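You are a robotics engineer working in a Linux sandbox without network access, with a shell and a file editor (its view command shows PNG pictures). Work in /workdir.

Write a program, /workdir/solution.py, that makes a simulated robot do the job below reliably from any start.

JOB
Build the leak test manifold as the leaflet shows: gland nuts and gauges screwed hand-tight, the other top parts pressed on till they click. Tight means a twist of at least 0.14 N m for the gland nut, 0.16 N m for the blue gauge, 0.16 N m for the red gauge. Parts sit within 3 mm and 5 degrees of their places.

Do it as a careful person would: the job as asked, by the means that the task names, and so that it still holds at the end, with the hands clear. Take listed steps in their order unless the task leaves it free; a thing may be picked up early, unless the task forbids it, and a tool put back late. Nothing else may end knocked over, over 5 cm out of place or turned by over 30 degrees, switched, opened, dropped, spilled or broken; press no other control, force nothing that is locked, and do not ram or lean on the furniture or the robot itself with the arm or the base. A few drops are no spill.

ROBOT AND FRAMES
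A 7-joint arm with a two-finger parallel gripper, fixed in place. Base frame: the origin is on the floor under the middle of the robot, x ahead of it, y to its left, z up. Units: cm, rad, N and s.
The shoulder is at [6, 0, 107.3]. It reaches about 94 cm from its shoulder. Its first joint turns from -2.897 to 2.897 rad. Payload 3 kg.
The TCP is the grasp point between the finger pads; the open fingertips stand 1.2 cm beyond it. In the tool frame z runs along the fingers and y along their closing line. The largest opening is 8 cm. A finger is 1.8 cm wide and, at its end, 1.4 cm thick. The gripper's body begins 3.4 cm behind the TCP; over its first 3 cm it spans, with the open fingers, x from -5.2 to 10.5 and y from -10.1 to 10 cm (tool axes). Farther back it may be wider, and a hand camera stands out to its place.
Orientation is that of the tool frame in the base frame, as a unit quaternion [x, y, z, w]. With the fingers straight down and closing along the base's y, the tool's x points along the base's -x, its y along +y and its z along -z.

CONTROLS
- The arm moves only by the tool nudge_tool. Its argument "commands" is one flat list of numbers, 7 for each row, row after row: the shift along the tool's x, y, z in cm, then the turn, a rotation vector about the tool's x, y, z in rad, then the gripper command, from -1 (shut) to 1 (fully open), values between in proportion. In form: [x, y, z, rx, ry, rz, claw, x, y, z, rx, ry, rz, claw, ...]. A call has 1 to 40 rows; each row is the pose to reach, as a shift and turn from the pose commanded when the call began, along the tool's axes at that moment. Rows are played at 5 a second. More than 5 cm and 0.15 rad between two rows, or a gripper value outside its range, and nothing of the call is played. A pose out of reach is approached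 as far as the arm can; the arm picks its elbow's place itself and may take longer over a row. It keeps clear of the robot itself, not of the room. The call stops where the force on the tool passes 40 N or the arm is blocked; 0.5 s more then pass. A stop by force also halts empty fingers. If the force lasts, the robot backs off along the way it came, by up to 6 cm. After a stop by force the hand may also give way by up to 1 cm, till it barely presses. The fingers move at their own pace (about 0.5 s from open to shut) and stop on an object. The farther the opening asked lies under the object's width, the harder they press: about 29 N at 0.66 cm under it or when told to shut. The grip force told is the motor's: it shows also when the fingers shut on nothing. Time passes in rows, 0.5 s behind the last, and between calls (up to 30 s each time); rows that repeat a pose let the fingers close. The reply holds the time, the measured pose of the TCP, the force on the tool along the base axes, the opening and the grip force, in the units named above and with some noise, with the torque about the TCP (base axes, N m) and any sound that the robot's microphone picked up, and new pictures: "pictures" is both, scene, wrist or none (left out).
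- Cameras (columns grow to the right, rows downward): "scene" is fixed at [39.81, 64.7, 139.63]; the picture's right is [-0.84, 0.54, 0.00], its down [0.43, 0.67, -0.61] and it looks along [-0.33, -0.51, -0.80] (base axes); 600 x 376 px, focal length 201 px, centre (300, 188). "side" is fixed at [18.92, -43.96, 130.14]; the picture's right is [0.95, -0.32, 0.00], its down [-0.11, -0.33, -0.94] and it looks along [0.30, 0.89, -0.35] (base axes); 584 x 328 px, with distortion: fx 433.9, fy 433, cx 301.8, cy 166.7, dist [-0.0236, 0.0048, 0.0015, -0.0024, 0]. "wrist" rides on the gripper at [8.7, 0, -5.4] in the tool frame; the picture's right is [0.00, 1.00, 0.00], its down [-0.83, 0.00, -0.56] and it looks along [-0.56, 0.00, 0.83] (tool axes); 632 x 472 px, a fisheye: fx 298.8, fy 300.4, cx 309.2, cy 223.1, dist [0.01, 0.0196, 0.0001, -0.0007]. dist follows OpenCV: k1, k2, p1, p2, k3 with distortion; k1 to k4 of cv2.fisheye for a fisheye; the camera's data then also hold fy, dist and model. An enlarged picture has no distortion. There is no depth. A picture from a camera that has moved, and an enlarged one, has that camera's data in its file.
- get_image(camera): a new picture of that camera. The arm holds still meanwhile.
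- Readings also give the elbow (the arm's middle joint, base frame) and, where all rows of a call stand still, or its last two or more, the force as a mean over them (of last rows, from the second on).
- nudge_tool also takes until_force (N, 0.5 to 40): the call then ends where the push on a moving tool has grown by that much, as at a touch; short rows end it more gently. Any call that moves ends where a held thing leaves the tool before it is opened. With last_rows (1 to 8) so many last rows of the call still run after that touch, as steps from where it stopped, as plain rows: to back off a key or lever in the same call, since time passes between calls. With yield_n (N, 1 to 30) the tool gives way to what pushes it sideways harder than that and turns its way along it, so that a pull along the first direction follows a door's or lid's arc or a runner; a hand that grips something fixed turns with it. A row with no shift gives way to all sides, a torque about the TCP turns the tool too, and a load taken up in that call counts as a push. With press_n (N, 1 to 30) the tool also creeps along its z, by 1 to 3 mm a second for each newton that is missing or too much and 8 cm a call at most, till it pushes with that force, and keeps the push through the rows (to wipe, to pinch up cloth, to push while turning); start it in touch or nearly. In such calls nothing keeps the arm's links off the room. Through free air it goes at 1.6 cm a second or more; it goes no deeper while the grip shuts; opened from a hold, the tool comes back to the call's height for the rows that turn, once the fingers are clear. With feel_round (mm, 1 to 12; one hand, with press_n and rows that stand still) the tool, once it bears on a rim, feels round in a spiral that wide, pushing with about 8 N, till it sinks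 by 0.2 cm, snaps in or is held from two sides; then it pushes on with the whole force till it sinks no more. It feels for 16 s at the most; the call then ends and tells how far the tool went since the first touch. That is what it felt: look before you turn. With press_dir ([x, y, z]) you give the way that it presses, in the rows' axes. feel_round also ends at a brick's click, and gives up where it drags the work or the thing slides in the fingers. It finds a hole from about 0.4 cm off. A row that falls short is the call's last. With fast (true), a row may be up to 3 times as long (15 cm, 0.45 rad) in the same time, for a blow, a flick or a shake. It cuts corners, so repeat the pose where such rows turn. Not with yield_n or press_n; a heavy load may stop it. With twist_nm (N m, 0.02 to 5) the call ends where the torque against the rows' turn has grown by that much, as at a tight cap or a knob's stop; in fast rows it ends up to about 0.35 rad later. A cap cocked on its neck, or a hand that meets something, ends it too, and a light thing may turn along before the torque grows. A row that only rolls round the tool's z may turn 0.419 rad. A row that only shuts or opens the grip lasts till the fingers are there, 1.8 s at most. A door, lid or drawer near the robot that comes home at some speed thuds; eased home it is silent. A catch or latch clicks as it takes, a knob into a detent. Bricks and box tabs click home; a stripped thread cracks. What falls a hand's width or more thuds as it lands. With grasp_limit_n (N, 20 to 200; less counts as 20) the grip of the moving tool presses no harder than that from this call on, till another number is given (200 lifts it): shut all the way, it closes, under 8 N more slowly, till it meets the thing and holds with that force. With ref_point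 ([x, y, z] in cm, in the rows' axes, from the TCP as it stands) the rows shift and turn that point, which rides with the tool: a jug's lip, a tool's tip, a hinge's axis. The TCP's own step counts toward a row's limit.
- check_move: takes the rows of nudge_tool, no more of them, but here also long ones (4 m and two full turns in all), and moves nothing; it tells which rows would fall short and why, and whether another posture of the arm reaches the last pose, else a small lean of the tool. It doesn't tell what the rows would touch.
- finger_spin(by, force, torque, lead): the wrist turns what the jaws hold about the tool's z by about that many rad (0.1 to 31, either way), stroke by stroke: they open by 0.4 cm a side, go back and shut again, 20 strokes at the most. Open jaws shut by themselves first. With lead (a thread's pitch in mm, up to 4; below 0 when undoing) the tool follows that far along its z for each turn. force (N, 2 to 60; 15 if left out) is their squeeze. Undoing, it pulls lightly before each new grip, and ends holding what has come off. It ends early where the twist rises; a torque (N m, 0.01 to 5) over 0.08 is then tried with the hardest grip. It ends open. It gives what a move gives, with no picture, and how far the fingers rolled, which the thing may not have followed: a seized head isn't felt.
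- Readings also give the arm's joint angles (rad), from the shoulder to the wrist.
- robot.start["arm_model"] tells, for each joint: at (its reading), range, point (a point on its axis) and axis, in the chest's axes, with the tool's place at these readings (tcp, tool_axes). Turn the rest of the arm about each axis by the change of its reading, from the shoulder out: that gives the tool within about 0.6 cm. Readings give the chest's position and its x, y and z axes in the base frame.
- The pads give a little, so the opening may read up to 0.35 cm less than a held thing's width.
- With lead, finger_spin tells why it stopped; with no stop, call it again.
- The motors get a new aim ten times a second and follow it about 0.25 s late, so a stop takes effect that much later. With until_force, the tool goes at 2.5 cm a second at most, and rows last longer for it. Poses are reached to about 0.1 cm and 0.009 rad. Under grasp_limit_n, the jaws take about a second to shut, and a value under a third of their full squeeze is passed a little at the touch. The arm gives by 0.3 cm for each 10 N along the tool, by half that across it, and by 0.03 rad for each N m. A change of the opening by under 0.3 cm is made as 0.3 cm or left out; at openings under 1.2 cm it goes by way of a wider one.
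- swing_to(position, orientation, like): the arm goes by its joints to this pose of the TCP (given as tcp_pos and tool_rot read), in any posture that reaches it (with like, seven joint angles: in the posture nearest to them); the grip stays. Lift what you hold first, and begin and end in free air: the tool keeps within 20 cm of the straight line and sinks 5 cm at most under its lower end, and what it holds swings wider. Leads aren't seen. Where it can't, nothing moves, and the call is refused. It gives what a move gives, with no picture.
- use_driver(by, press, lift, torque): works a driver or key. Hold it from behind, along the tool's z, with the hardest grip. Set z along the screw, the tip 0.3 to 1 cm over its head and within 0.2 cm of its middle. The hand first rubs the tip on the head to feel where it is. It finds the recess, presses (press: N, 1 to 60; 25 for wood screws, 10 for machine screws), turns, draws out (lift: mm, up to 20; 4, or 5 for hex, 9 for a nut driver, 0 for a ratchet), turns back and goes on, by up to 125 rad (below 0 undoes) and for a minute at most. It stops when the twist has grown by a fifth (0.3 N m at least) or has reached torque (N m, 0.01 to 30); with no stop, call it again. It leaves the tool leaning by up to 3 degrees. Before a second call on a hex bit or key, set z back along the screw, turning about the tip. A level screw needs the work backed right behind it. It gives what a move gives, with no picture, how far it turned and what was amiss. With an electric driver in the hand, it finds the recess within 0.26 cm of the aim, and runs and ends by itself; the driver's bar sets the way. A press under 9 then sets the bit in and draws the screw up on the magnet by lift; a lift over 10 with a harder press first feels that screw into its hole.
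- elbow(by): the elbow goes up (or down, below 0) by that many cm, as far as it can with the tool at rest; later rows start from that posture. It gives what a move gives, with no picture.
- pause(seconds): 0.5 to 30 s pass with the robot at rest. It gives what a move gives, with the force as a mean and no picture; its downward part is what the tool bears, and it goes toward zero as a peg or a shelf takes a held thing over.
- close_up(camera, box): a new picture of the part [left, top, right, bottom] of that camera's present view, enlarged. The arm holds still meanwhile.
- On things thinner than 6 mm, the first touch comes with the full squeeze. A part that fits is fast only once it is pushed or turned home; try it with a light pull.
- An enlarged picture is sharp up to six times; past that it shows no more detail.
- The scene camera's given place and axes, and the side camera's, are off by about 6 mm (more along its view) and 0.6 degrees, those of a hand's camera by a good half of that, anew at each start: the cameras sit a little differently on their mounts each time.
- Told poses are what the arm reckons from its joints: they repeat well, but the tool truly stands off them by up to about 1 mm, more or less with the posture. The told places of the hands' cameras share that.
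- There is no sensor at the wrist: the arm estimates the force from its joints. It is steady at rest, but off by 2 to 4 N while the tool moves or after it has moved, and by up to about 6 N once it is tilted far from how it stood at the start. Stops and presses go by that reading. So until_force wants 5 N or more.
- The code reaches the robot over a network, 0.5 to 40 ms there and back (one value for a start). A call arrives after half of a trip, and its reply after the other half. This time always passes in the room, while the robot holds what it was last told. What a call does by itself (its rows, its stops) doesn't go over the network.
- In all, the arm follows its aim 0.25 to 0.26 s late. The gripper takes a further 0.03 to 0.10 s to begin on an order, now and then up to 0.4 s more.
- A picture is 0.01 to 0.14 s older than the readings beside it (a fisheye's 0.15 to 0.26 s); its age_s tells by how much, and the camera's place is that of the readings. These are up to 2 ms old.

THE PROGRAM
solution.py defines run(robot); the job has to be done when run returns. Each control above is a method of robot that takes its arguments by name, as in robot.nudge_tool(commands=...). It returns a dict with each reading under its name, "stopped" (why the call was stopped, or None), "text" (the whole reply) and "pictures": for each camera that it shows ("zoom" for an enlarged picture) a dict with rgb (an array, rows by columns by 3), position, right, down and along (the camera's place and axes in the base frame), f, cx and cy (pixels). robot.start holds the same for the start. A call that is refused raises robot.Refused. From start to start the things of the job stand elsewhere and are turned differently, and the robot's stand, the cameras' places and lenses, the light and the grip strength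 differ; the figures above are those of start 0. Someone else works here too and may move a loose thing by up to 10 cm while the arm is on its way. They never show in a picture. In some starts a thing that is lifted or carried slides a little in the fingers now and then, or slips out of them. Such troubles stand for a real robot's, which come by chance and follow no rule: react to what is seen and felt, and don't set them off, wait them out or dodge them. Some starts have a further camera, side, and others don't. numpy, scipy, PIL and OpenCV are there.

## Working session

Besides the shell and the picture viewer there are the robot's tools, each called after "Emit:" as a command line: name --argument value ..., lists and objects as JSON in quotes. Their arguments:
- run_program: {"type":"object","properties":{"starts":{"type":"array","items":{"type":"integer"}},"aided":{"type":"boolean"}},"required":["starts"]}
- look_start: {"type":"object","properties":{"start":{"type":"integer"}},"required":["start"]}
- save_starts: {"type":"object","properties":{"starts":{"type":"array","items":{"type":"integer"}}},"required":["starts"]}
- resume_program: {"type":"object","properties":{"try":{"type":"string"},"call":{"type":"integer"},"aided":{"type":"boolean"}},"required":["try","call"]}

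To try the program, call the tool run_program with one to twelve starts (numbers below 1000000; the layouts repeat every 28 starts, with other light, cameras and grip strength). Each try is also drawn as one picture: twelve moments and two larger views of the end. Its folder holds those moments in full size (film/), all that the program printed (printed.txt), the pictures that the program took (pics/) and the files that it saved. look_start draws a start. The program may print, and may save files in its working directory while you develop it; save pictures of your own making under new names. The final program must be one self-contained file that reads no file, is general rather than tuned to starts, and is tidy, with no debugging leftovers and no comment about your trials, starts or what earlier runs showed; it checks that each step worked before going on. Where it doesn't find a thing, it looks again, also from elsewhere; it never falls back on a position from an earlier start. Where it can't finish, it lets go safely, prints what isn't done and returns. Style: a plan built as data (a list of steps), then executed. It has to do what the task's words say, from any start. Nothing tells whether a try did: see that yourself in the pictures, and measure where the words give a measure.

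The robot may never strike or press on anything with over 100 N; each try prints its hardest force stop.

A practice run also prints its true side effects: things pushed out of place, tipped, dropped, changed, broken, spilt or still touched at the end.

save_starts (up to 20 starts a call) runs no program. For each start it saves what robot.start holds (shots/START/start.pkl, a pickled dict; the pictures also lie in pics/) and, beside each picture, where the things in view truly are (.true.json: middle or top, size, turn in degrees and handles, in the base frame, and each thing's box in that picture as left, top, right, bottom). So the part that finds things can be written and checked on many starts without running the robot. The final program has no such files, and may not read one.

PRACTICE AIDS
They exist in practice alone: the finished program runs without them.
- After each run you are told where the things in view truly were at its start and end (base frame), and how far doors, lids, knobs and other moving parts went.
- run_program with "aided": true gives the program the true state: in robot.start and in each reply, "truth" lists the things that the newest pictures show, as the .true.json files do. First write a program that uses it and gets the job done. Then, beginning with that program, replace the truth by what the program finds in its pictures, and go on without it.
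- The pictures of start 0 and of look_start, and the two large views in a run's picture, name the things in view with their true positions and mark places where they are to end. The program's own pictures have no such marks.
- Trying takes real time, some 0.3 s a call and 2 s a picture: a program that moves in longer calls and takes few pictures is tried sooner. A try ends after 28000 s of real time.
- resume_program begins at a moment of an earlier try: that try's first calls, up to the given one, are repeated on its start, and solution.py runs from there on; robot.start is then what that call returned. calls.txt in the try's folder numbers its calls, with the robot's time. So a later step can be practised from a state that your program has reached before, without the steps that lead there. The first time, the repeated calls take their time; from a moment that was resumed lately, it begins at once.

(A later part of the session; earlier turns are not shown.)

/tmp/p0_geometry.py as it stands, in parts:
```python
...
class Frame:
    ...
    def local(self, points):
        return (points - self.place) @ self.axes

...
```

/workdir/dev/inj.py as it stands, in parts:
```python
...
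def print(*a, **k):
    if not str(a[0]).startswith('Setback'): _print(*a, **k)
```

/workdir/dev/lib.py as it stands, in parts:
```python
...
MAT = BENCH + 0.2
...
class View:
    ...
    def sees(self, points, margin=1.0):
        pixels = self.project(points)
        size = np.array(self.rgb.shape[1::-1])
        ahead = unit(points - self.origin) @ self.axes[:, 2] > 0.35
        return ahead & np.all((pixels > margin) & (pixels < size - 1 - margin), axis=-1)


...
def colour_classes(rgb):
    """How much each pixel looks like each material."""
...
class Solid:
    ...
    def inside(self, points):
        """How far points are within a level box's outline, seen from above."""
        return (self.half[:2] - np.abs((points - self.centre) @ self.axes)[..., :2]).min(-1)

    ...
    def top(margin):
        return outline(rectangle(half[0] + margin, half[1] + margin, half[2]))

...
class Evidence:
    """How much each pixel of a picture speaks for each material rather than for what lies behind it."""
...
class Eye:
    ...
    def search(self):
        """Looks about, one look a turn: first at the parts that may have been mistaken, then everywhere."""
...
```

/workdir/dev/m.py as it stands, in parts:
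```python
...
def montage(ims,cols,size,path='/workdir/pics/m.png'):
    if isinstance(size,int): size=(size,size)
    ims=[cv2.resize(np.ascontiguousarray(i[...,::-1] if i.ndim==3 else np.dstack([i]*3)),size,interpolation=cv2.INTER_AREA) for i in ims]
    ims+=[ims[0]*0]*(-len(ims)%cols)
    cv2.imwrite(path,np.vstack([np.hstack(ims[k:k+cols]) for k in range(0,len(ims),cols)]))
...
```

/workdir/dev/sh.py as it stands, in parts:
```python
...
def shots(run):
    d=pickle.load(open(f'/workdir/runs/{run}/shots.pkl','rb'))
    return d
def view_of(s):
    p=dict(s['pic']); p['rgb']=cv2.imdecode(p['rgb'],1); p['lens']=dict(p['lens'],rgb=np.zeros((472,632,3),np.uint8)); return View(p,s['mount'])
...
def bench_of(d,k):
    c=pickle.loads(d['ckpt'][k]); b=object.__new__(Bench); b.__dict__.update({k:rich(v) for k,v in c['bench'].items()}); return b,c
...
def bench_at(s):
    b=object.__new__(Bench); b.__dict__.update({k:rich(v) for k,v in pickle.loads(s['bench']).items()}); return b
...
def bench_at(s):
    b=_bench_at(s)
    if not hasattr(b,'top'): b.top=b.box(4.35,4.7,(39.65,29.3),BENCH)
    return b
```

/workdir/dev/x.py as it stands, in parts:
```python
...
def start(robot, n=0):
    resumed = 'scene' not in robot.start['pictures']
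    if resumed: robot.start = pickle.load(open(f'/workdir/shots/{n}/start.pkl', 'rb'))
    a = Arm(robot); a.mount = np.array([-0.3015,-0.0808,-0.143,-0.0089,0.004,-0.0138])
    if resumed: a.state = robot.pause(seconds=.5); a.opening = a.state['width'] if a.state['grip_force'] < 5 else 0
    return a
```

```bash
cd /workdir/dev && cat p7_bench.py && cat m.py && sed -n 3p ../runs/040_start2031/log.txt | cut -c1-1200
```

```text
class Bench:
    """What is known of the workplace: the fixed things, the loose parts and the parts already fitted."""

    def __init__(self, steps):
        """The steps are those still to be done; lost tells where a part of a kind has last got away."""
        self.steps, self.loose, self.fitted, self.lost = list(steps), [], [], {}

    def assume(self, manifold):
        """Till it has been looked over, all the bench is taken as covered, and higher behind the manifold."""
        self.manifold = manifold
        self.ground = [Solid(self.at(0, 0, BENCH - 50), manifold.axes, (200, 200, 50))]
        self.fixed = [self.box(0, 0, (200, 200), BENCH + 10), self.box(0, 44, (200, 28), BENCH + 27)]

    def furnish(self, manifold, views):
        """Finds the mat, the rack, the leaflet and the bench's edge; what lies farther off is kept clear of."""
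        self.manifold = manifold
        self.mat = find_slab(views, "mat", MAT_HALF, Frame(self.at(0, -6, BENCH), manifold.yaw))
        self.rack = find_slab(views, "white", RACK, Frame(self.at(26, 0), manifold.yaw))
        self.leaflet = find_leaflet(views, manifold)
        self.block, self.foot = self.box(0, 0, (13.1, 5.2), PLATE), self.box(0, 0, (15.5, 5.8), MAT + 1.0)
        self.ground.append(self.mat)
        bosses = [(at, 1.03) for at in VALVES] + [(at, 0.67) for at in NIPPLES] + [(STRAINER_PORT, 1.2)]
        self.bosses = [Solid(manifold.at([u, v, 0.0]), manifold.axes, (radius, top)) for (u, v, top), radius in bosses]
        self.bolts = [self.box(u, v, (0.6, 0.6), MAT + 1.5) for u, v, _ in rectangle(14.3, 4.7)]
        unknown = [self.box(72, 0, (30, 60), BENCH + 14), self.box(0, 50, (100, 30), BENCH + 10),
                   self.box(74, 44, (30, 30), BENCH + 27)]
        self.fixed = [self.block, self.foot, self.rack, self.leaflet, *self.bosses, *self.bolts, *unknown]
        self.top = find_top(views, self.mat)

    def at(self, u, v, height=MAT):
        return self.manifold.at([u, v, height - PLATE])

    def area(self, u, v, half_u, half_v):
        return self.at(u, v) + rectangle(half_u, half_v) @ self.manifold.axes.T

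    def box(self, u, v, half, top):
        """A solid from just within the bench up, along the manifold's axes."""
        height = top - BENCH + 0.1
        return Solid(self.at(u, v, top - height / 2), self.manifold.axes, (*half, height / 2))

    def goal(self, step, height):
        """A step's part at its port, with its foot at this height over the plate."""
        return Part(step.kind, self.at(*step.port[:2], PLATE + height + step.kind.height / 2), np.eye(3))

    def fit(self, step):
        self.steps.remove(step)
        self.fitted.append(self.goal(step, step.home))
        self.loose = [part for part in self.loose if np.linalg.norm(part.centre - self.fitted[-1].centre) > 1.0]

    def forget(self, part):
        self.loose = [other for other in self.loose if other is not part]

    def lacking(self, kind, strays=True):
        """How many parts of a kind are still needed and not known to lie somewhere, if need be on the manifold."""
        known = [part for part in self.loose if part.quality > 0.25 and (strays or not self.on_plate(part))]
        return sum(step.kind is kind for step in self.steps) - sum(part.kind is kind for part in known)

    def astray(self):
        """For each kind of part that may have fallen on the manifold, the next one as it would enter its port."""
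        steps = {step.kind: step for step in self.steps[::-1]
                 if step.kind in self.lost and self.lacking(step.kind, strays=False) > 0}
        return [self.goal(step, step.entry) for step in steps.values()]

    def firm(self):
        """The solids of all that is fixed or fitted."""
        return self.fixed + [solid for part in self.fitted for solid in part.solids]

    def things(self, but=None):
        """The solids of all that stands on the bench."""
        return self.firm() + [solid for part in self.loose if part is not but for solid in part.solids]

    def on_plate(self, part):
        return part.centre[2] > PLATE - 0.5 and self.block.inside(part.centre) > -0.6

    def rest(self, part, ray):
        """A part moved along a ray to where it rests; the rack has holes for the gauges' stems."""
        level = MAT if self.mat.inside(part.centre) > -0.2 else BENCH
        if self.rack.inside(part.centre) > 0:
            level = MAT + (0.7 if part.kind in GAUGES and part.tilt < 0.3 else RACK[2])
        if self.foot.inside(part.centre) > 0.1:
            level = MAT + 1.0
        return part.moved(ray * (level + part.kind.rest_height(part.tilt) - part.centre[2]))

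    def perch(self, part, ray):
        """The same for a part that has fallen on the manifold: into its port, or on the plate and what it bears."""
        for goal in self.astray():
            entered = part.moved(ray * (goal.centre[2] - part.centre[2]))
            if goal.kind is part.kind and part.tilt < 0.1 and np.linalg.norm(entered.centre - goal.centre) < 0.3:
                return entered
        rises = np.arange(0.0, 6.0, 0.1)[:, None] * ray
        return part.moved(rises[np.argmax(gap_to(self.firm(), part.skin() + rises[:, None]).min(1) > -0.15)])

    def round_parts(self, view):
        """What hides the parts beside the manifold in a picture, and what may lie behind them."""
        ground = ground_under(view)
        inside, rack = self.mat.inside(ground), cover(view, [self.rack], 0.2)
        known = [self.block, self.leaflet, *self.bolts] + [solid for part in self.fitted for solid in part.solids]
        backgrounds = [("mat", inside > -1.0), ("wood", inside < 0.7)]
        backgrounds += [(name, rack) for name in ("white", "white side", "hole")]
        backgrounds += [(name, cover(view, [self.foot], 0.2)) for name in ("paint", "blue", "black", "hole")]
        return cover(view, known, 0.2) | (self.top.inside(ground) < 0.4), backgrounds

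    def round_strays(self, view):
        """The same for parts on the manifold."""
        inside = self.block.inside(ground_under(view, PLATE))
        holes = [Solid(self.manifold.at(port), np.eye(3), (0.65, 0.0)) for port in (VENT_PORT, *GAUGE_PORTS)]
        backgrounds, steel = [("plate", inside > -0.1)], ("steel", "steel side")
        backgrounds += [(name, inside < 0.25) for name in ("mat", "wood", "paint", "blue", *steel)]
        backgrounds += [(name, cover(view, self.bosses, 0.1)) for name in ("brass", "brass side", *steel)]
        backgrounds += [(name, cover(view, holes, 0.1)) for name in steel]
        backgrounds += [(name, cover(view, part.solids, 0.15)) for part in self.fitted for name in part.kind.materials
                        if name != "black" or part.kind is RING]
        return ~cover(view, [self.box(0, 0, (14.5, 6.5), PLATE + 3.0)]), backgrounds

    def update(self, view):
        """Takes in what a picture shows of the loose parts; gives the parts found in it."""
        beside, astray = Evidence(view, MAT, self.round_parts, self.rest), [goal.kind for goal in self.astray()]
        found = beside.find_parts([kind for kind in KINDS if any(step.kind is kind for step in self.steps)])
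        gone = [part for part in self.loose if not self.on_plate(part) and beside.in_sight(part)]
        if astray:
            above = Evidence(view, PLATE, self.round_strays, self.perch)
            for part in found:
                if part.quality > 0.3 and self.foot.inside(part.centre) < 0:
                    above.explain(part)
            strays = [part for part in above.find_parts(astray, True) if self.on_plate(part) and part.quality > 0.3]
            found += sorted(strays, key=lambda part: -part.quality)[:len(astray)]
            gone += [part for part in self.loose if self.on_plate(part) and above.in_sight(part)]
        for part in gone:
            part.quality *= 0.35
        kept = []
        for part in sorted(self.loose + found, key=lambda part: -part.quality):
            apart = all(np.hypot(*(part.centre - other.centre)[:2]) > 0.8 * (part.kind.radius + other.kind.radius)
                        for other in kept)
            kept += [part] * bool(apart and part.quality > 0.1)
        self.loose = kept
        return [part for part in found if part in kept]
import cv2,numpy as np
def montage(ims,cols,size,path='/workdir/pics/m.png'):
    if isinstance(size,int): size=(size,size)
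    ims=[cv2.resize(np.ascontiguousarray(i[...,::-1] if i.ndim==3 else np.dstack([i]*3)),size,interpolation=cv2.INTER_AREA) for i in ims]
    ims+=[ims[0]*0]*(-len(ims)%cols)
    cv2.imwrite(path,np.vstack([np.hstack(ims[k:k+cols]) for k in range(0,len(ims),cols)]))
import pickle,glob,re
def dataset():
    out={}
    for f in sorted(glob.glob('/workdir/runs/01[5-7]_start*/data.pkl')): out[int(re.search(r'start(\d+)',f).group(1))]=f
    return dict(sorted(out.items()))
def load(s): return pickle.load(open(dataset()[s],'rb'))
def draw(view,points,im=None,col=(0,255,0),r=1.):
    im=np.ascontiguousarray(view.rgb.copy()) if im is None else im
    for u in view.project(np.reshape(points,(-1,3))):
        if np.abs(u).max()<3000: cv2.circle(im,tuple((u*16).round().astype(int).tolist()),int(16*r),col,-1,cv2.LINE_AA,4)
    return im
def arm_of(s):
    import lib
    class R: start=pickle.load(open(f'/workdir/shots/{s}/start.pkl','rb'))
    return lib.Arm(R)
def tool_of(a,pic):
    R=np.array([pic[k] for k in ('right','down','along')]).T@a.camera_axes.T
    return np.array(pic['position'])-R@a.camera_at,R
bearings [-0.18 -0.2   0.19  0.01 -0.    0.  ] [59.49 42.02 88.6 ] 4.712 25 [('valve spindle', '[ 21.7 -24.5] z84.85 tilt 96 q0.28'), ('valve spindle', '[  5.9 -24.5] z84.85 tilt 97 q0.23'), ('valve spindle', '[  5.5 -22.5] z84.85 tilt 96 q0.20'), ('valve spindle', '[-31.7  -8.6] z84.85 tilt 96 q0.18'), ('gland nut', '[ -2.6 -23.3] z85.50 tilt 89 q0.18'), ('valve spindle', '[-31.6 -21.4] z84.85 tilt 96 q0.17'), ('gauze strainer', '[  8.3 -23.5] z85.10 tilt 89 q0.16'), ('valve spindle', '[  9.6 -24.5] z84.85 tilt 97 q0.12')] lacking [('valve spindle', -1), ('red gauge', 1), ('blue coupler', 1)] shoulder [ 42.02 -53.48  18.69]
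```

```bash
cd /workdir/dev && cat p6_see.py
```

```text
# The looks of each material: usual redness, blueness and brightness, then the spread of each.
LOOKS = {
    "mat": [(0.30, -0.19, 4.1, 0.03, 0.03, 0.18), (0.27, -0.16, 3.7, 0.04, 0.04, 0.25)],
    "wood": [(0.19, -0.32, 5.05, 0.03, 0.055, 0.16), (0.24, -0.46, 4.65, 0.035, 0.08, 0.25),
             (0.09, -0.22, 5.4, 0.06, 0.08, 0.15)],
    "plate": [(-0.03, 0.015, 5.3, 0.018, 0.02, 0.4)],
    "paint": [(-0.8, 0.47, 4.15, 0.12, 0.06, 0.3)],
    "white": [(0.0, -0.03, 5.35, 0.025, 0.03, 0.22)],
    "white side": [(0.06, -0.07, 4.55, 0.05, 0.035, 0.32), (0.0, -0.04, 5.25, 0.025, 0.03, 0.25)],
    "steel": [(-0.01, 0.01, 4.95, 0.03, 0.03, 0.4)],
    "steel side": [(0.01, 0.0, 4.7, 0.04, 0.035, 0.42), (0.2, -0.13, 3.8, 0.09, 0.07, 0.4),
                   (0.17, -0.26, 4.65, 0.05, 0.07, 0.3)],
    "brass": [(0.11, -0.39, 4.9, 0.04, 0.07, 0.32), (0.01, -0.17, 5.55, 0.03, 0.1, 0.16)],
    "brass side": [(0.37, -0.45, 3.5, 0.08, 0.16, 0.3), (0.14, -0.45, 4.5, 0.06, 0.12, 0.45)],
    "cup": [(0.11, -0.39, 4.9, 0.04, 0.07, 0.32), (0.01, -0.17, 5.55, 0.03, 0.1, 0.16),
            (0.2, -0.6, 4.3, 0.07, 0.15, 0.45)],
    "gauze": [(0.18, -0.17, 3.7, 0.06, 0.06, 0.25), (0.025, -0.085, 4.7, 0.025, 0.025, 0.3)],
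    "hole": [(0.2, -0.22, 3.1, 0.11, 0.2, 0.5), (0.02, -0.06, 4.2, 0.04, 0.04, 0.45)],
    "inside": [(0.16, -0.45, 3.8, 0.05, 0.12, 0.6)],
    "black": [(0.08, -0.07, 3.6, 0.045, 0.035, 0.45), (0.23, -0.14, 3.25, 0.06, 0.04, 0.3),
              (0.07, -0.08, 3.05, 0.06, 0.06, 0.3)],
    "glass": [(0.09, -0.06, 3.95, 0.04, 0.035, 0.28)],
    "blue": [(-0.46, 0.56, 4.5, 0.17, 0.13, 0.38)],
    "red": [(1.25, 0.0, 4.3, 0.3, 0.08, 0.4)],
    "yellow": [(0.2, -1.25, 4.75, 0.06, 0.32, 0.33)],
    "green": [(-0.72, -0.55, 4.2, 0.2, 0.12, 0.38)]}
# These may mirror or show what lies round them, so another colour counts no more than this against them.
UNSURE = {"steel side": 0.8, "brass side": 0.8, "gauze": 0.8, "hole": 0.8, "inside": 0.8, "glass": 0.1}


def tones(rgb):
    """Redness, blueness and brightness of each pixel, with the light's cast and the exposure taken out."""
    logs = np.log(rgb.astype(np.float32) + 8)
    values = np.stack([logs[..., 0] - logs[..., 1], logs[..., 2] - logs[..., 1], logs.mean(-1)], -1)
    classes = colour_classes(rgb)
    casts = np.concatenate([values[classes[name] > 0.8] - LOOKS[name][0][:3] for name in ("mat", "wood")])
    return values - (np.median(casts, 0) if len(casts) > 0.02 * values[..., 0].size else 0.0)


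def likeness(values, material):
    """The log of how likely these tones are for the material."""
    return np.max([-np.log(look[3:]).sum() - 4.5 * np.log1p((((values - look[:3]) / look[3:]) ** 2).sum(-1) / 6)
                   for look in LOOKS[material]], 0)


def cover(view, solids, margin=0.0):
    """The pixels that show any of these solids."""
    canvas = np.zeros(view.rgb.shape[:2], np.uint8)
    for solid in solids:
        points = solid.skin(margin)
        points = points[(points - view.origin) @ view.axes[:, 2] > 1.0]
        if len(points):
            cv2.fillConvexPoly(canvas, cv2.convexHull(np.round(view.project(points)).astype(np.int32)), 1)
    return canvas > 0


def ground_under(view, level=MAT):
    """The point of a level that each pixel of an enlarged picture looks at."""
    pic = view.picture
    rows, columns = np.indices(view.rgb.shape[:2])
    rays = np.stack([(columns - pic["cx"]) / pic["f"], (rows - pic["cy"]) / pic.get("fy", pic["f"]), 0 * rows + 1], -1)
    rays = rays @ view.axes.T
    return view.origin + rays * (level - view.origin[2]) / np.minimum(rays[..., 2:], -0.05)


def crop(image, corner, size):
    return cv2.warpAffine(image, np.c_[np.eye(2), -corner], (size, size), flags=cv2.INTER_NEAREST)


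class Evidence:
    """How much each pixel of a picture speaks for each material rather than for what lies behind it."""

    def __init__(self, view, level, surroundings, rest):
        """surroundings(view) tells what to leave out and where each background may be; rest settles a part on a ray."""
        pixel = view.pixel(ground_under(view.shrunk(0.0), level).mean((0, 1)))
        self.sharp, self.view = (view.shrunk(pixel * detail) for detail in (45, 10))
        self.level, self.rest = level, rest
        blind, backgrounds = surroundings(self.view)
        blind |= View(view.picture["lens"], view.mount).project(ground_under(self.view))[..., 1] > FREE_ROWS
        self.hidden = cv2.resize(blind.astype(np.uint8), self.sharp.rgb.shape[1::-1], interpolation=cv2.INTER_NEAREST)
        values, plate = tones(self.view.rgb), dict(backgrounds).get("plate", np.False_)
        if plate.sum() > 300:
            values[..., :2] -= np.median(values[plate], 0)[:2] - LOOKS["plate"][0][:2]
        odds = {name: likeness(values, name) for name in LOOKS if name != "plate" or plate.any()}
        if plate.any():
            odds["plate"] -= 5.0 * edge_strength(self.view, 1.0)
        behind = np.max([np.where(where, odds[name], -np.inf) for name, where in backgrounds if name in odds], 0)
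        rival = np.maximum(behind, np.max(list(odds.values()), 0) - 3.0)
        self.maps = {name: (np.maximum(value - rival, -UNSURE.get(name, 2.5)) * ~blind).astype(np.float32)
                     for name, value in odds.items()}

    def explain(self, part):
        """Takes a known part's pixels out of the evidence."""
        rest = ~cover(self.view, part.solids, 0.15)
        for image in self.maps.values():
            image *= rest

    def match(self, part, reach):
        """Where the part fits best within reach: the weight of evidence, its share of the most, and the pixel."""
        pixel = self.view.pixel(part.centre)
        half, reach = int(1.35 * part.kind.size / pixel) + 2, int(reach / pixel) + 1
        middle = self.view.project(part.centre)
        corner = np.round(middle) - half
        pieces = part.paint(self.view, corner, (2 * half + 1,) * 2)
        materials = np.array([""] + part.kind.materials)
        score = 0.0
        for name in sorted(set(part.kind.materials)):
            window = crop(self.maps[name], corner - reach, 2 * (half + reach) + 1)
            score = score + cv2.matchTemplate(window, (materials == name).astype(np.float32)[pieces], cv2.TM_CCORR)
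        best = np.unravel_index(score.argmax(), score.shape)
        most = 3.0 * max(np.count_nonzero(pieces), 1)
        return score[best] * pixel ** 2, score[best] / most, middle + best[::-1] - reach

    def best(self, parts, reach, ways=LEVEL):
        """The weight of evidence for the likeliest of these poses, and the part moved to where it fits."""
        weight, quality, pixel, part = max(((*self.match(part, reach), part) for part in parts), key=lambda m: m[0])
        return weight, Part(part.kind, self.view.slide(part.centre, pixel, ways), part.axes, quality)

    def resting(self, kind, tilt, place):
        """The same for a part that rests with this tilt near this place."""
        part = Part(kind, place + UP * kind.rest_height(tilt), turn([0.0, tilt, 0.0]))
        leaning = abs(np.sin(tilt)) > 0.1
        spun = [part.moved(0.0, UP * yaw) for yaw in np.arange(16 if leaning else 1) * np.pi / 8]
        part = self.best(spun, kind.size)[1]
        ray = part.centre - self.view.origin
        part = self.rest(part, ray / ray[2])
        return self.best([part.moved(0.0, UP * yaw) for yaw in (np.linspace(-0.2, 0.2, 7) if leaning else [0.0])], 0.5)

    def refine(self, part, loose, reaches):
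        """The part fitted to the edges, and the share of its edges that the picture bears out."""
        spins = np.arange(8) * np.pi / 24 if part.kind.hexagonal.any() else [0.0]
        part = max((part.moved(0.0, spin * part.axes[:, 2]) for spin in spins),
                   key=lambda spun: part_support(self.sharp, spun, self.hidden, reaches[0] / 1.5))
        part = fit_part(self.sharp, part, self.hidden, loose, reaches)
        return part_support(self.sharp, part, self.hidden, reaches[-1] / 2), part

    def identify(self, kinds, place, askew):
        """The likeliest part of these kinds that rests near this place, askew if it may, with how well it fits."""
        tilts, loose = (np.radians([30, 60, 125]), 0.15) if askew else ([], 0.02)
        guesses = [self.resting(kind, tilt, place) for kind in kinds for tilt in (*kind.tilts, *tilts)]
        guesses.sort(key=lambda guess: -guess[0])
        rated = []
        for weight, part in guesses[:4]:
            if weight >= min(guesses[0][0], 0.55 * guesses[0][0]):
                support, part = self.refine(part, np.array([0.3, 0.3, 0.02, loose, loose, 0.3]), (0.15, 0.09))
                part.quality = np.sqrt(max(part.quality, 0.0) * support)
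                rated.append((weight * (0.15 + support) * (1.0 if part.tilt < 2.0 else 0.75), part))
        return max(rated, key=lambda guess: guess[0])[1]

    def in_sight(self, part):
        """Whether the picture holds a part's place, and nothing known hides the most of it."""
        view = self.sharp
        return (view.sees(part.centre, 0.9 * part.kind.size / view.pixel(part.centre))
                and self.hidden[cover(view, part.solids)].mean() < 0.5)

    def find_parts(self, kinds, askew=False):
        """All that looks like one of these kinds of part."""
        ground, found = ground_under(self.view, self.level), []
        pixel = self.view.pixel(ground[tuple(np.array(ground.shape[:2]) // 2)])
        untried = np.ones(ground.shape[:2], np.uint8)
        for _ in range(40):
            keys = {key: cv2.GaussianBlur(np.maximum(self.maps[key], 0), (0, 0), 0.3 / pixel)
                    for key in {key for kind in kinds for key in kind.keys}}
            interest = np.max(list(keys.values()), 0) * untried
            spot = np.array(np.unravel_index(interest.argmax(), interest.shape)[::-1])
            if interest.max() < 0.4:
                break
            cv2.circle(untried, spot.tolist(), int(0.9 / pixel), 0, -1)
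            near = int(2.0 / pixel)
            likely = [kind for kind in kinds
                      if max(crop(keys[key], spot - near, 2 * near).max() for key in kind.keys) > 0.3]
            part = self.identify(likely, self.view.slide(ground[spot[1], spot[0]] + UP, spot, LEVEL) - UP, askew)
            if part.quality > 0.15:
                found.append(part)
                self.explain(part)
        return [part for part in found if self.in_sight(part)]
```

```bash
cd /workdir/dev && rm -f ../pics/m.png && cat > t70.py <<'EOF'
from sh import *
d=shots('040_start2031'); g=np.array([44.9,13.2,86.4])
b,c=bench_of(d,13)
print('gauge uv',b.manifold.local(g),'rack',b.manifold.local(b.rack.centre) if hasattr(b.rack,'centre') else b.rack.__dict__, 'top',b.top.__dict__,'mat',b.mat.__dict__)
print('top inside',b.top.inside(g))
ims=[]
for k,s in enumerate(d['shots']):
    v=view_of(s)
    if v.sees(g,10) and (s['step'] in(-1,13)):
        bb=bench_at(s) if s['bench'] else b
        e=Evidence(v,MAT,bb.round_parts,bb.rest)
        im=cv2.resize(v.rgb,e.hidden.shape[::-1]).copy(); im[e.hidden>0]//=3
        ims.append(im); print(k,s['call'],s['by'][-3:])
montage(ims[:6],3,420)
EOF
python t70.py
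```

```text
gauge uv [ 28.82 -14.58  -2.2 ] rack [24.34 -2.51 -4.4 ] top {'centre': array([51.2 , 47.09, 84.  ]), 'axes': array([[-0.,  1.,  0.],
       [-1., -0.,  0.],
       [ 0.,  0.,  1.]]), 'half': array([31. , 17. ,  0.2]), 'extent': array([17.01, 31.01,  0.2 ])} mat {'centre': array([51.2 , 47.09, 84.  ]), 'axes': array([[-0.,  1.,  0.],
       [-1., -0.,  0.],
       [ 0.,  0.,  1.]]), 'half': array([30. , 16. ,  0.2]), 'extent': array([16.01, 30.01,  0.2 ])}
top inside -2.8883383724941467
2 7 ['run', 'persist', 'get_bearings']
41 471 ['search', 'scan', 'zoom']
49 488 ['search', 'scan', 'zoom']
54 498 ['search', 'scan', 'zoom']
60 510 ['search', 'scan', 'zoom']
```

View /workdir/pics/m.png

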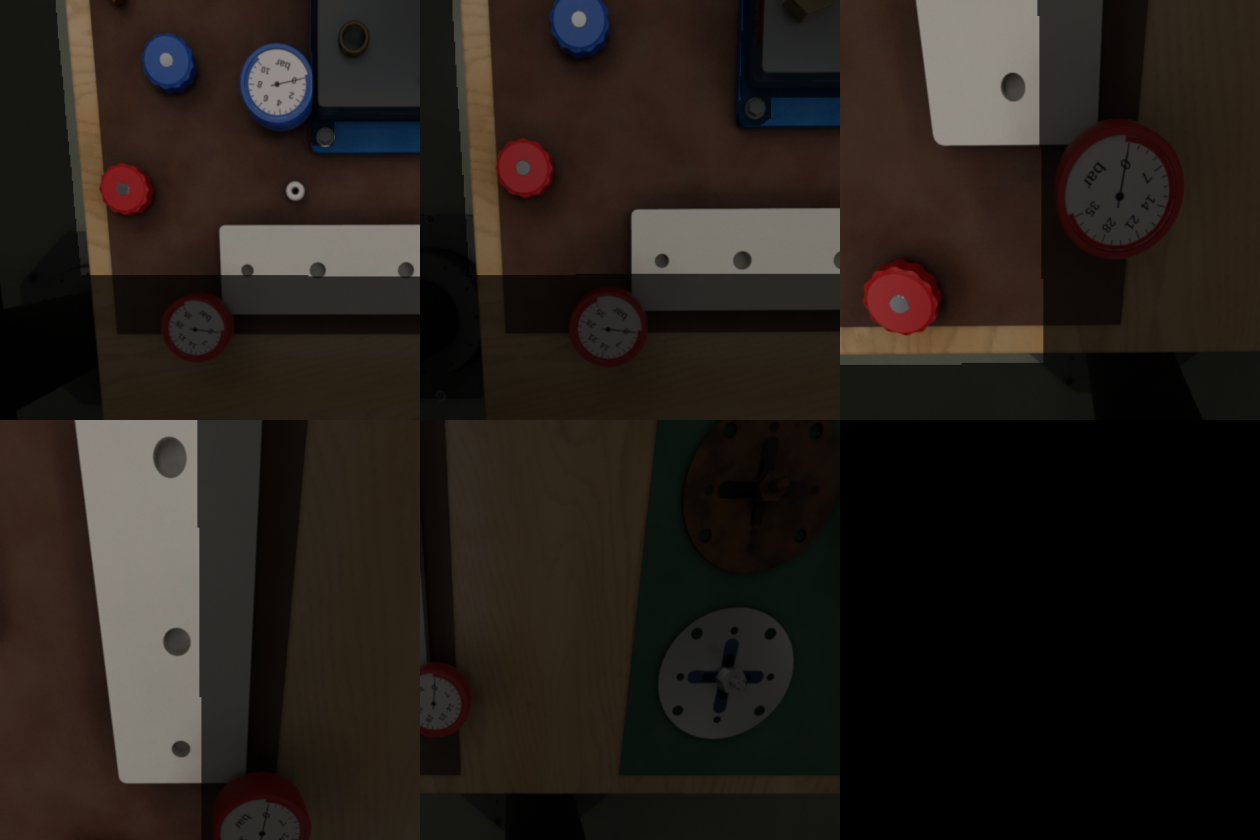

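```bash
cd /workdir/dev && cat p3_room.py && sed -n '/^def colour_classes/,/^def [a-z_]*(.*/p' p2_find.py && ls ../runs/040_start2031/pics | head
```

```text
class Solid:
    """A box with three half sizes, or a cylinder round its third axis with two."""

    def __init__(self, centre, axes, half):
        self.centre, self.axes, self.half = np.asarray(centre, float), axes, np.asarray(half, float)
        self.extent = np.abs(axes) @ self.half[[0, -2, -1]]

    def skin(self, margin=0.0):
        """Points on the solid's edges, grown by a margin."""
        half = self.half + margin
        if len(half) == 2:
            points = np.vstack([circle(UP * side * half[1], half[0], 16)[:, 0] for side in (-1, 1)])
        else:
            points = lattice(*np.c_[-half, half], 6.0)
        return self.centre + points @ self.axes.T

    def inside(self, points):
        """How far points are within a level box's outline, seen from above."""
        return (self.half[:2] - np.abs((points - self.centre) @ self.axes)[..., :2]).min(-1)

    def gap(self, points):
        q = np.abs((points - self.centre) @ self.axes)
        if len(self.half) == 2:
            q = np.stack([np.hypot(q[..., 0], q[..., 1]), q[..., 2]], -1)
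        q = q - self.half
        return np.linalg.norm(np.maximum(q, 0), axis=-1) + np.minimum(q.max(-1), 0)


def gap_to(solids, points, cap=3.0):
    """Each point's distance to the nearest solid, counted up to cap."""
    flat = points.reshape(-1, 3)
    gaps = np.full(len(flat), cap)
    x, y, z = np.ascontiguousarray(flat.T)
    firsts, lasts = (np.array([solid.centre + way * (solid.extent + cap) for solid in solids]) for way in (-1, 1))
    for k in np.flatnonzero(np.all((firsts < [x.max(), y.max(), z.max()]) & (lasts > [x.min(), y.min(), z.min()]), 1)):
        first, last = firsts[k], lasts[k]
        near = np.flatnonzero((z < last[2]) & (x > first[0]) & (x < last[0]) & (y > first[1]) & (y < last[1]))
        if len(near):
            gaps[near] = np.minimum(gaps[near], solids[k].gap(flat[near]))
    return gaps.reshape(points.shape[:-1])


def lattice(xs, ys, zs, step):
    """Points on the faces of a box."""
    ticks = [np.linspace(a, b, int(np.ceil(abs(b - a) / step)) + 1) for a, b in (xs, ys, zs)]
    points = np.stack(np.meshgrid(*ticks), -1).reshape(-1, 3)
    return points[np.any(np.isclose(points, points.min(0)) | np.isclose(points, points.max(0)), axis=1)]


HAND_BODY = np.vstack([lattice((-2.2, 2.2), (-10.2, 10.2), (-3.4, -3.4), 0.9),
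                       lattice((-2.8, 2.8), (-10.2, 10.2), (-10.5, -6.0), 2.8),
                       lattice((-5.2, -2.9), (-3.0, 3.0), (-4.7, -4.7), 1.2),
                       lattice((-5.2, -5.2), (-3.0, 3.0), (-8.5, -6.0), 1.5),
                       lattice((-1.3, 1.3), (-1.4, 1.4), (-1.2, 1.2), 1.4) @ turn([0, 0.59, 0]) + [9.6, 0, -6.7],
                       lattice((4.0, 7.0), (-1.4, 1.4), (-6.5, -6.5), 1.5)])
FINGER = np.vstack([lattice((-0.9, 0.9), (0.0, 1.4), (0.0, TIP), 0.6),
                    lattice((-0.9, 0.9), (0.0, 1.6), (-0.7, -0.7), 0.9),
                    lattice((-1.0, 1.0), (0.3, 2.1), (-1.5, -1.5), 1.0),
                    lattice((-1.1, 1.1), (0.8, 2.6), (-2.4, -2.4), 1.1)])
HAND_CORNERS = np.array([(-5.2, 3.0, -4.7), (2.2, 10.2, -3.4), (-2.2, 10.2, -3.4),
                         (9.85, 1.4, -5.0), (11.35, 1.4, -7.0)])


def fingers(opening):
    """Points on the fingers, for one opening or for several."""
    one = FINGER + np.multiply.outer(opening, [[0.0, 0.5, 0.0]])
    return np.concatenate([one, one * [1, -1, 1]], -2)


def placed(points, positions, axes):
    """Points of the tool frame at each of some poses."""
    return positions[:, None] + points @ np.swapaxes(axes, 1, 2)
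def colour_classes(rgb):
    """How much each pixel looks like each material."""
    hue, sat, val = np.moveaxis(cv2.cvtColor(rgb.astype(np.float32) / 255, cv2.COLOR_RGB2HSV), -1, 0)
    hue = np.where(hue > 300, hue - 360, hue)
    return dict(mat=band(hue, 2, 28, 8) * band(sat, 0.22, 0.6, 0.1) * band(val, 0.1, 0.55, 0.1),
                wood=band(hue, 22, 42, 6) * band(sat, 0.28, 0.62, 0.1) * band(val, 0.6, 1, 0.12),
                blue=band(hue, 195, 235, 15) * band(sat, 0.6, 1, 0.2) * band(val, 0.1, 1, 0.05),
                plain=band(sat, 0, 0.2, 0.12))


def ground_grid(centre, half, step, height):
000_scene.json
000_scene.png
000_side.json
000_side.png
000_wrist.json
000_wrist.png
002_wrist.json
002_wrist.png
003_zoom.json
003_zoom.png
```

```bash
cd /workdir/dev && grep -n "^def \|^[A-Z_]* = " p2_find.py p4_fit.py && sed -n '/^def band/,/^def colour_classes/p' p2_find.py && sed -n '/^def ground_grid/,/^def spot_manifold/p' p2_find.py; sed -n '/^def find_slab/,$p' p4_fit.py; ls ../runs/040_start2031/pics | grep wrist.png | head -5
```

```text
p2_find.py:3:def sample(image, pixels):
p2_find.py:11:def band(value, low, high, soft):
p2_find.py:16:def colour_classes(rgb):
p2_find.py:26:def ground_grid(centre, half, step, height):
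p2_find.py:32:def box_kernel(half, yaw, step, size):
p2_find.py:37:def spot_manifold(views, centre, half, step):
p4_fit.py:3:def circle(centre, radius, count=32):
p4_fit.py:9:def outline(corners, count=24):
p4_fit.py:16:def rectangle(u, v, height=0.0):
p4_fit.py:20:def edge_strength(view, blur):
p4_fit.py:25:def find_edges(view, curve, reach):
p4_fit.py:41:def edge_misses(view, curve, edges):
p4_fit.py:46:def edge_support(view, curve, within=1.0):
p4_fit.py:52:def solve(misses, guess, scale):
p4_fit.py:56:def search_frame(views, tests, frame, spans, step):
p4_fit.py:72:def fit_frame(views, curve, frame, reaches):
p4_fit.py:81:VALVES = [(-9.0, -2.8, 0.75), (0.0, -2.8, 0.75), (9.0, -2.8, 0.75)]
p4_fit.py:83:GAUGE_PORTS = [(-5.8, 2.8, 0.0), (5.8, 2.8, 0.0)]
p4_fit.py:84:NIPPLES = [(-11.3, 2.8, 1.5), (11.3, 2.8, 1.5)]
p4_fit.py:85:MANIFOLD_EDGES = np.concatenate(
p4_fit.py:91:def match_manifold(view, frame, span):
p4_fit.py:102:def calibrate(views, frame):
p4_fit.py:121:FREE_ROWS = 280
p4_fit.py:122:RACK = (3.5, 10.5, 1.6)
p4_fit.py:123:MAT_HALF = (30.0, 16.0, MAT - BENCH)
p4_fit.py:124:LEAFLET = (21.0, 29.7)
p4_fit.py:125:LEAFLET_LEAN = turn([np.pi / 2 - 0.49, 0.0, 0.0])
p4_fit.py:128:def stands_out(view, colour):
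p4_fit.py:135:def find_flat(views, colour, border, frame, spans):
p4_fit.py:144:def find_slab(views, colour, half, frame):
p4_fit.py:153:def find_top(views, mat):
p4_fit.py:168:def find_leaflet(views, manifold):
def band(value, low, high, soft):
    """1 between low and high, fading to 0 over soft."""
    return np.clip(np.minimum(value - low, high - value) / soft + 1.0, 0.0, 1.0)


def colour_classes(rgb):
def ground_grid(centre, half, step, height):
    ticks = np.arange(-half, half + step / 2, step)
    x, y = np.meshgrid(centre[0] + ticks, centre[1] + ticks, indexing="ij")
    return np.stack([x, y, np.full_like(x, height)], -1)


def box_kernel(half, yaw, step, size):
    grid = ground_grid((0, 0), size, step, 0) @ turn([0, 0, yaw])
    return band(grid[..., :2], np.negative(half), half, step).prod(-1).astype(np.float32)


def spot_manifold(views, centre, half, step):
def find_slab(views, colour, half, frame):
    """The solid of a flat box that lies near this frame."""
    def top(margin):
        return outline(rectangle(half[0] + margin, half[1] + margin, half[2]))

    frame = find_flat(views, colour, top, frame, (8, 10, 0.3))
    return Solid(frame.place, frame.axes, half)


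def find_top(views, mat):
    """The bench's top: as far as bare wood goes on from each side of the mat."""
    beyond, reach = np.arange(1.0, 25.0, 0.25), np.zeros((2, 2))
    for axis, (side, way) in product((0, 1), enumerate((-1, 1))):
        outward = np.multiply.outer(way * (mat.half[axis] + beyond), mat.axes[:, axis])
        strips = mat.centre + outward[:, None] + np.linspace(-1, 1, 60)[:, None] * (mat.axes * mat.half)[:, 1 - axis]
        votes = 0.0
        for view in views:
            pixels = view.project(strips)
            wood = colour_classes(sample(view.rgb, pixels))["wood"]
            votes = votes + view.sees(strips) * (pixels[..., 1] < FREE_ROWS) * (wood - 0.4)
        reach[axis, side] = beyond[np.argmin(np.r_[(votes[:-1] > 0).mean(1) > 0.15, False])]
    return Solid(mat.centre + mat.axes[:, :2] @ (reach @ [-0.5, 0.5]), mat.axes, mat.half + [*reach.mean(1), 0.0])


def find_leaflet(views, manifold):
    def foot(margin):
        sides = outline(rectangle(LEAFLET[0] + margin, 3.0 + margin) + [0, 3.0, 0])
        return sides[sides[:, 0, 1] < 5.9 + margin] @ LEAFLET_LEAN.T

    frame = find_flat(views, "white", foot, Frame([*manifold.at([0, 20, 0])[:2], BENCH], manifold.yaw), (16, 11, 0.4))
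    sheet = frame.axes @ LEAFLET_LEAN
    return Solid(frame.place + sheet @ [0, LEAFLET[1] / 2, -2.0], sheet, (LEAFLET[0] + 1, LEAFLET[1] / 2, 2.0))
000_wrist.png
002_wrist.png
007_wrist.png
012_wrist.png
```

```bash
cd /workdir/dev && sed -n 52,80p p4_fit.py && sed -n 121,143p p4_fit.py && ls ../runs/040_start2031/pics | grep "wrist.png" && cat ../runs/040_start2031/pics/002_wrist.json | head -c 600; rm -f ../pics/m.png; python - <<'EOF'
from sh import *
from PIL import Image
ims=[np.array(Image.open(f'/workdir/runs/040_start2031/pics/{n}_wrist.png').convert('RGB')) for n in ('002','007','012')]
cl=[colour_classes(i) for i in ims]
montage(ims+[(np.dstack([c['wood'],c['mat'],c['plain']])*255).astype(np.uint8) for c in cl],3,(420,314))
EOF
```

```text
def solve(misses, guess, scale):
    return least_squares(misses, guess, loss="cauchy", f_scale=scale, x_scale="jac", max_nfev=12).x


def search_frame(views, tests, frame, spans, step):
    """The frame nearby in which the tests' points fall on the highest values of their images."""
    length = max(np.abs(points).max() for _, points in tests)
    shifts = lattice((-spans[0], spans[0]), (-spans[1], spans[1]), (0, 0), step) @ frame.axes.T
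    best = (-np.inf, frame)
    for change in np.linspace(-spans[2], spans[2], 2 * int(np.ceil(spans[2] * length / step / 2)) + 1):
        turned = frame.moved([0, 0, change])
        score = 0.0
        for images, points in tests:
            spread = shifts[:, None] + turned.at(points)
            for view, image in zip(views, images):
                score = score + (sample(image, view.project(spread)) * view.sees(spread)).mean(1) / len(views)
        best = max(best, (score.max(), Frame(frame.place + shifts[score.argmax()], turned.yaw)), key=lambda b: b[0])
    return best


def fit_frame(views, curve, frame, reaches):
    for reach in reaches:
        edges = [find_edges(view, frame.at(curve), reach) for view in views]
        frame = frame.moved(solve(lambda change: np.concatenate([
            edge_misses(view, frame.moved(change).at(curve), found) for view, found in zip(views, edges)]),
            np.zeros(3), max(0.5, reach / 5)))
    return frame


FREE_ROWS = 280
RACK = (3.5, 10.5, 1.6)
MAT_HALF = (30.0, 16.0, MAT - BENCH)
LEAFLET = (21.0, 29.7)
LEAFLET_LEAN = turn([np.pi / 2 - 0.49, 0.0, 0.0])


def stands_out(view, colour):
    """How much each pixel looks white or like the mat, less how much it looks like the others or the bench."""
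    classes = colour_classes(view.rgb)
    classes["white"] = classes["plain"] * band(view.rgb.max(-1), 120, 255, 50)
    return (2 * classes[colour] - classes["white"] - classes["wood"] - classes["mat"]).astype(np.float32)


def find_flat(views, colour, border, frame, spans):
    """Where a flat thing of this colour is; border(margin) is its outline, grown by the margin."""
    images = [stands_out(view, colour) for view in views]
    for step, spans in ((1.2, spans), (0.4, (1.6, 1.6, 0.1)), (0.15, (0.9, 0.9, 0.02))):
        tests = [(images, border(-0.2 - step / 2)[::2, 0]), ([-image for image in images], border(0.3 + step)[::2, 0])]
        frame = search_frame(views, tests, frame, spans, step)[1]
    return fit_frame(views, border(0.0), frame, (2, 2))


000_wrist.png
002_wrist.png
007_wrist.png
012_wrist.png
{"position": [54.05, 42.77, 124.22], "right": [1.0, 0.0009, 0.0022], "down": [0.0005, -0.9806, 0.1959], "along": [0.0023, -0.1959, -0.9806], "f": 298.8, "cx": 309.2, "cy": 223.1, "fy": 300.4, "dist": [0.01, 0.0196, 0.0001, -0.0007], "model": "fisheye", "age_s": 0.169}
```

View /workdir/pics/m.png

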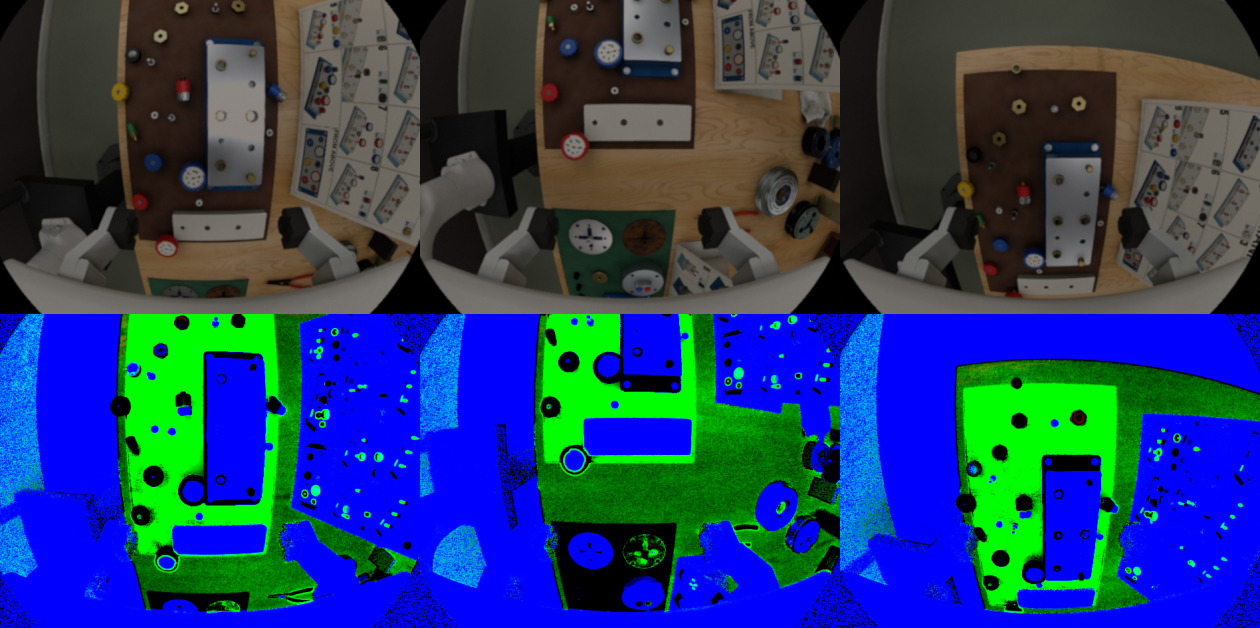

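```bash
cd /workdir/dev && cat > t71.py <<'EOF'
from sh import *
from PIL import Image
import glob,re,os,json
rows=[]
seen=set()
for r in sorted(glob.glob('/workdir/runs/0[234]?_start*'))[::-1]:
    s=int(re.search(r'start(\d+)',r)[1]); w=sorted(glob.glob(r+'/pics/*_wrist.png'))
    if s in seen or len(w)<4: continue
    seen.add(s)
    def st(f):
        im=np.array(Image.open(f).convert('RGB'))[:280:3,::3]; h,sa,v=np.moveaxis(cv2.cvtColor(im.astype(np.float32)/255,cv2.COLOR_RGB2HSV),-1,0)
        m=(h>2)&(h<45)&(sa>.22)&(sa<.62)&(v>.08)
        return (np.percentile(v[m],[20,85]) if m.sum()>100 else [np.nan]*2), np.median(h[m&(v<1.3*np.percentile(v[m],20))]), np.median(h[m&(v>.85*np.percentile(v[m],85))]), im.mean()
    o=[st(f) for f in w[1:4]]
    z=[st(f) for f in sorted(glob.glob(r+'/pics/*_zoom.png'))[:40:2]]
    zm=np.array([a[0][0] for a in z])
    rows.append((o[0][0][0],f"{s:5d} mat {[round(float(a[0][0]),2) for a in o]} wood {[round(float(a[0][1]),2) for a in o]} hue {o[0][1]:.0f} {o[0][2]:.0f} mean {[round(a[3]) for a in o]} zoom mat {np.nanpercentile(zm,[5,50,95])}"))
rows.sort(); print(len(rows))
for _,t in rows[:9]+rows[9:-5:6]+rows[-5:]: print(t)
EOF
python t71.py 2>/dev/null; grep -n "colour_classes\|\.rgb" p*.py | cut -c1-150; sed -n '/^class View/,/^class Frame/p' p0_geometry.py
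```

```text
p0_geometry.py:84:        self.rgb = picture["rgb"]
p0_geometry.py:95:        return cv2.GaussianBlur(self.rgb.astype(np.float32) + 12, (0, 0), 0.8)
p0_geometry.py:102:        size = np.maximum(np.round(np.array(self.rgb.shape[1::-1]) * min(factor, 1.0)), 2).astype(int)
p0_geometry.py:103:        kx, ky = size / self.rgb.shape[1::-1]
p0_geometry.py:105:        return View(dict(pic, rgb=cv2.resize(self.rgb, tuple(size), interpolation=cv2.INTER_AREA),
p0_geometry.py:136:        size = np.array(self.rgb.shape[1::-1])
p2_find.py:16:def colour_classes(rgb):
p2_find.py:43:        classes = colour_classes(sample(view.rgb, view.project(grid)))
p4_fit.py:130:    classes = colour_classes(view.rgb)
p4_fit.py:131:    classes["white"] = classes["plain"] * band(view.rgb.max(-1), 120, 255, 50)
p4_fit.py:162:            wood = colour_classes(sample(view.rgb, pixels))["wood"]
p5_parts.py:139:        pieces = self.paint(view, 0, view.rgb.shape[:2])
p6_see.py:37:    classes = colour_classes(rgb)
p6_see.py:50:    canvas = np.zeros(view.rgb.shape[:2], np.uint8)
p6_see.py:62:    rows, columns = np.indices(view.rgb.shape[:2])
p6_see.py:82:        self.hidden = cv2.resize(blind.astype(np.uint8), self.sharp.rgb.shape[1::-1], interpolation=cv2.INTER_NEAREST)
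p6_see.py:83:        values, plate = tones(self.view.rgb), dict(backgrounds).get("plate", np.False_)
p91_eye.py:136:        glare = sample(view.rgb, round_it).max(-1)
class View:
    """A picture with its camera; mount corrects the told place of the hand's camera."""

    def __init__(self, picture, mount=None):
        self.picture = picture
        self.rgb = picture["rgb"]
        self.set_mount(np.zeros(6) if mount is None else mount)

    def set_mount(self, mount):
        told = np.array([self.picture[k] for k in ("right", "down", "along")], float).T
        self.mount = mount
        self.origin = np.asarray(self.picture["position"], float) + told @ mount[:3]
        self.axes = told @ turn(mount[3:])

    @cached_property
    def shade(self):
        return cv2.GaussianBlur(self.rgb.astype(np.float32) + 12, (0, 0), 0.8)

    def pixel(self, point):
        """The size of a pixel at this point."""
        return max((point - self.origin) @ self.axes[:, 2], 1.0) / self.picture["f"]

    def shrunk(self, factor):
        size = np.maximum(np.round(np.array(self.rgb.shape[1::-1]) * min(factor, 1.0)), 2).astype(int)
        kx, ky = size / self.rgb.shape[1::-1]
        pic = self.picture
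        return View(dict(pic, rgb=cv2.resize(self.rgb, tuple(size), interpolation=cv2.INTER_AREA),
                         f=pic["f"] * kx, fy=pic.get("fy", pic["f"]) * ky,
                         cx=(pic["cx"] + 0.5) * kx - 0.5, cy=(pic["cy"] + 0.5) * ky - 0.5), self.mount)

    def slide(self, point, pixel, ways):
        """The point moved along two ways till it is seen at this pixel."""
        for _ in range(4):
            seen = self.project(point + np.vstack([np.zeros(3), 0.01 * ways]))
            point = point + np.linalg.lstsq((seen[1:] - seen[0]).T / 0.01, pixel - seen[0], rcond=None)[0] @ ways
        return point

    def project(self, points):
        pic = self.picture
        q = (np.asarray(points, float) - self.origin) @ self.axes
        depth = np.maximum(q[..., 2], 1e-3)
        x, y = q[..., 0] / depth, q[..., 1] / depth
        r2 = x * x + y * y
        if pic.get("model") == "fisheye":
            r = np.sqrt(r2) + 1e-9
            t = np.arctan(r)
            scale = t * np.polyval([*pic["dist"][::-1], 1.0], t * t) / r
            x, y = x * scale, y * scale
        elif "dist" in pic:
            k1, k2, p1, p2, k3 = pic["dist"]
            scale = np.polyval([k3, k2, k1, 1.0], np.minimum(r2, 2.0))
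            x, y = (x * scale + 2 * p1 * x * y + p2 * (r2 + 2 * x * x),
                    y * scale + p1 * (r2 + 2 * y * y) + 2 * p2 * x * y)
        return np.stack([x * pic["f"] + pic["cx"], y * pic.get("fy", pic["f"]) + pic["cy"]], -1)

    def sees(self, points, margin=1.0):
        pixels = self.project(points)
        size = np.array(self.rgb.shape[1::-1])
        ahead = unit(points - self.origin) @ self.axes[:, 2] > 0.35
        return ahead & np.all((pixels > margin) & (pixels < size - 1 - margin), axis=-1)


class Frame:
```

```bash
cd /workdir/dev && python t71.py 2>&1 | tail -32 | cut -c1-170
```

```text
Traceback (most recent call last):
  File "/workdir/dev/t71.py", line 15, in <module>
    z=[st(f) for f in sorted(glob.glob(r+'/pics/*_zoom.png'))[:40:2]]
       ~~^^^
  File "/workdir/dev/t71.py", line 13, in st
    return (np.percentile(v[m],[20,85]) if m.sum()>100 else [np.nan]*2), np.median(h[m&(v<1.3*np.percentile(v[m],20))]), np.median(h[m&(v>.85*np.percentile(v[m],85))]), i
                                                                                              ~~~~~~~~~~~~~^^^^^^^^^
IndexError: index -1 is out of bounds for axis 0 with size 0
```

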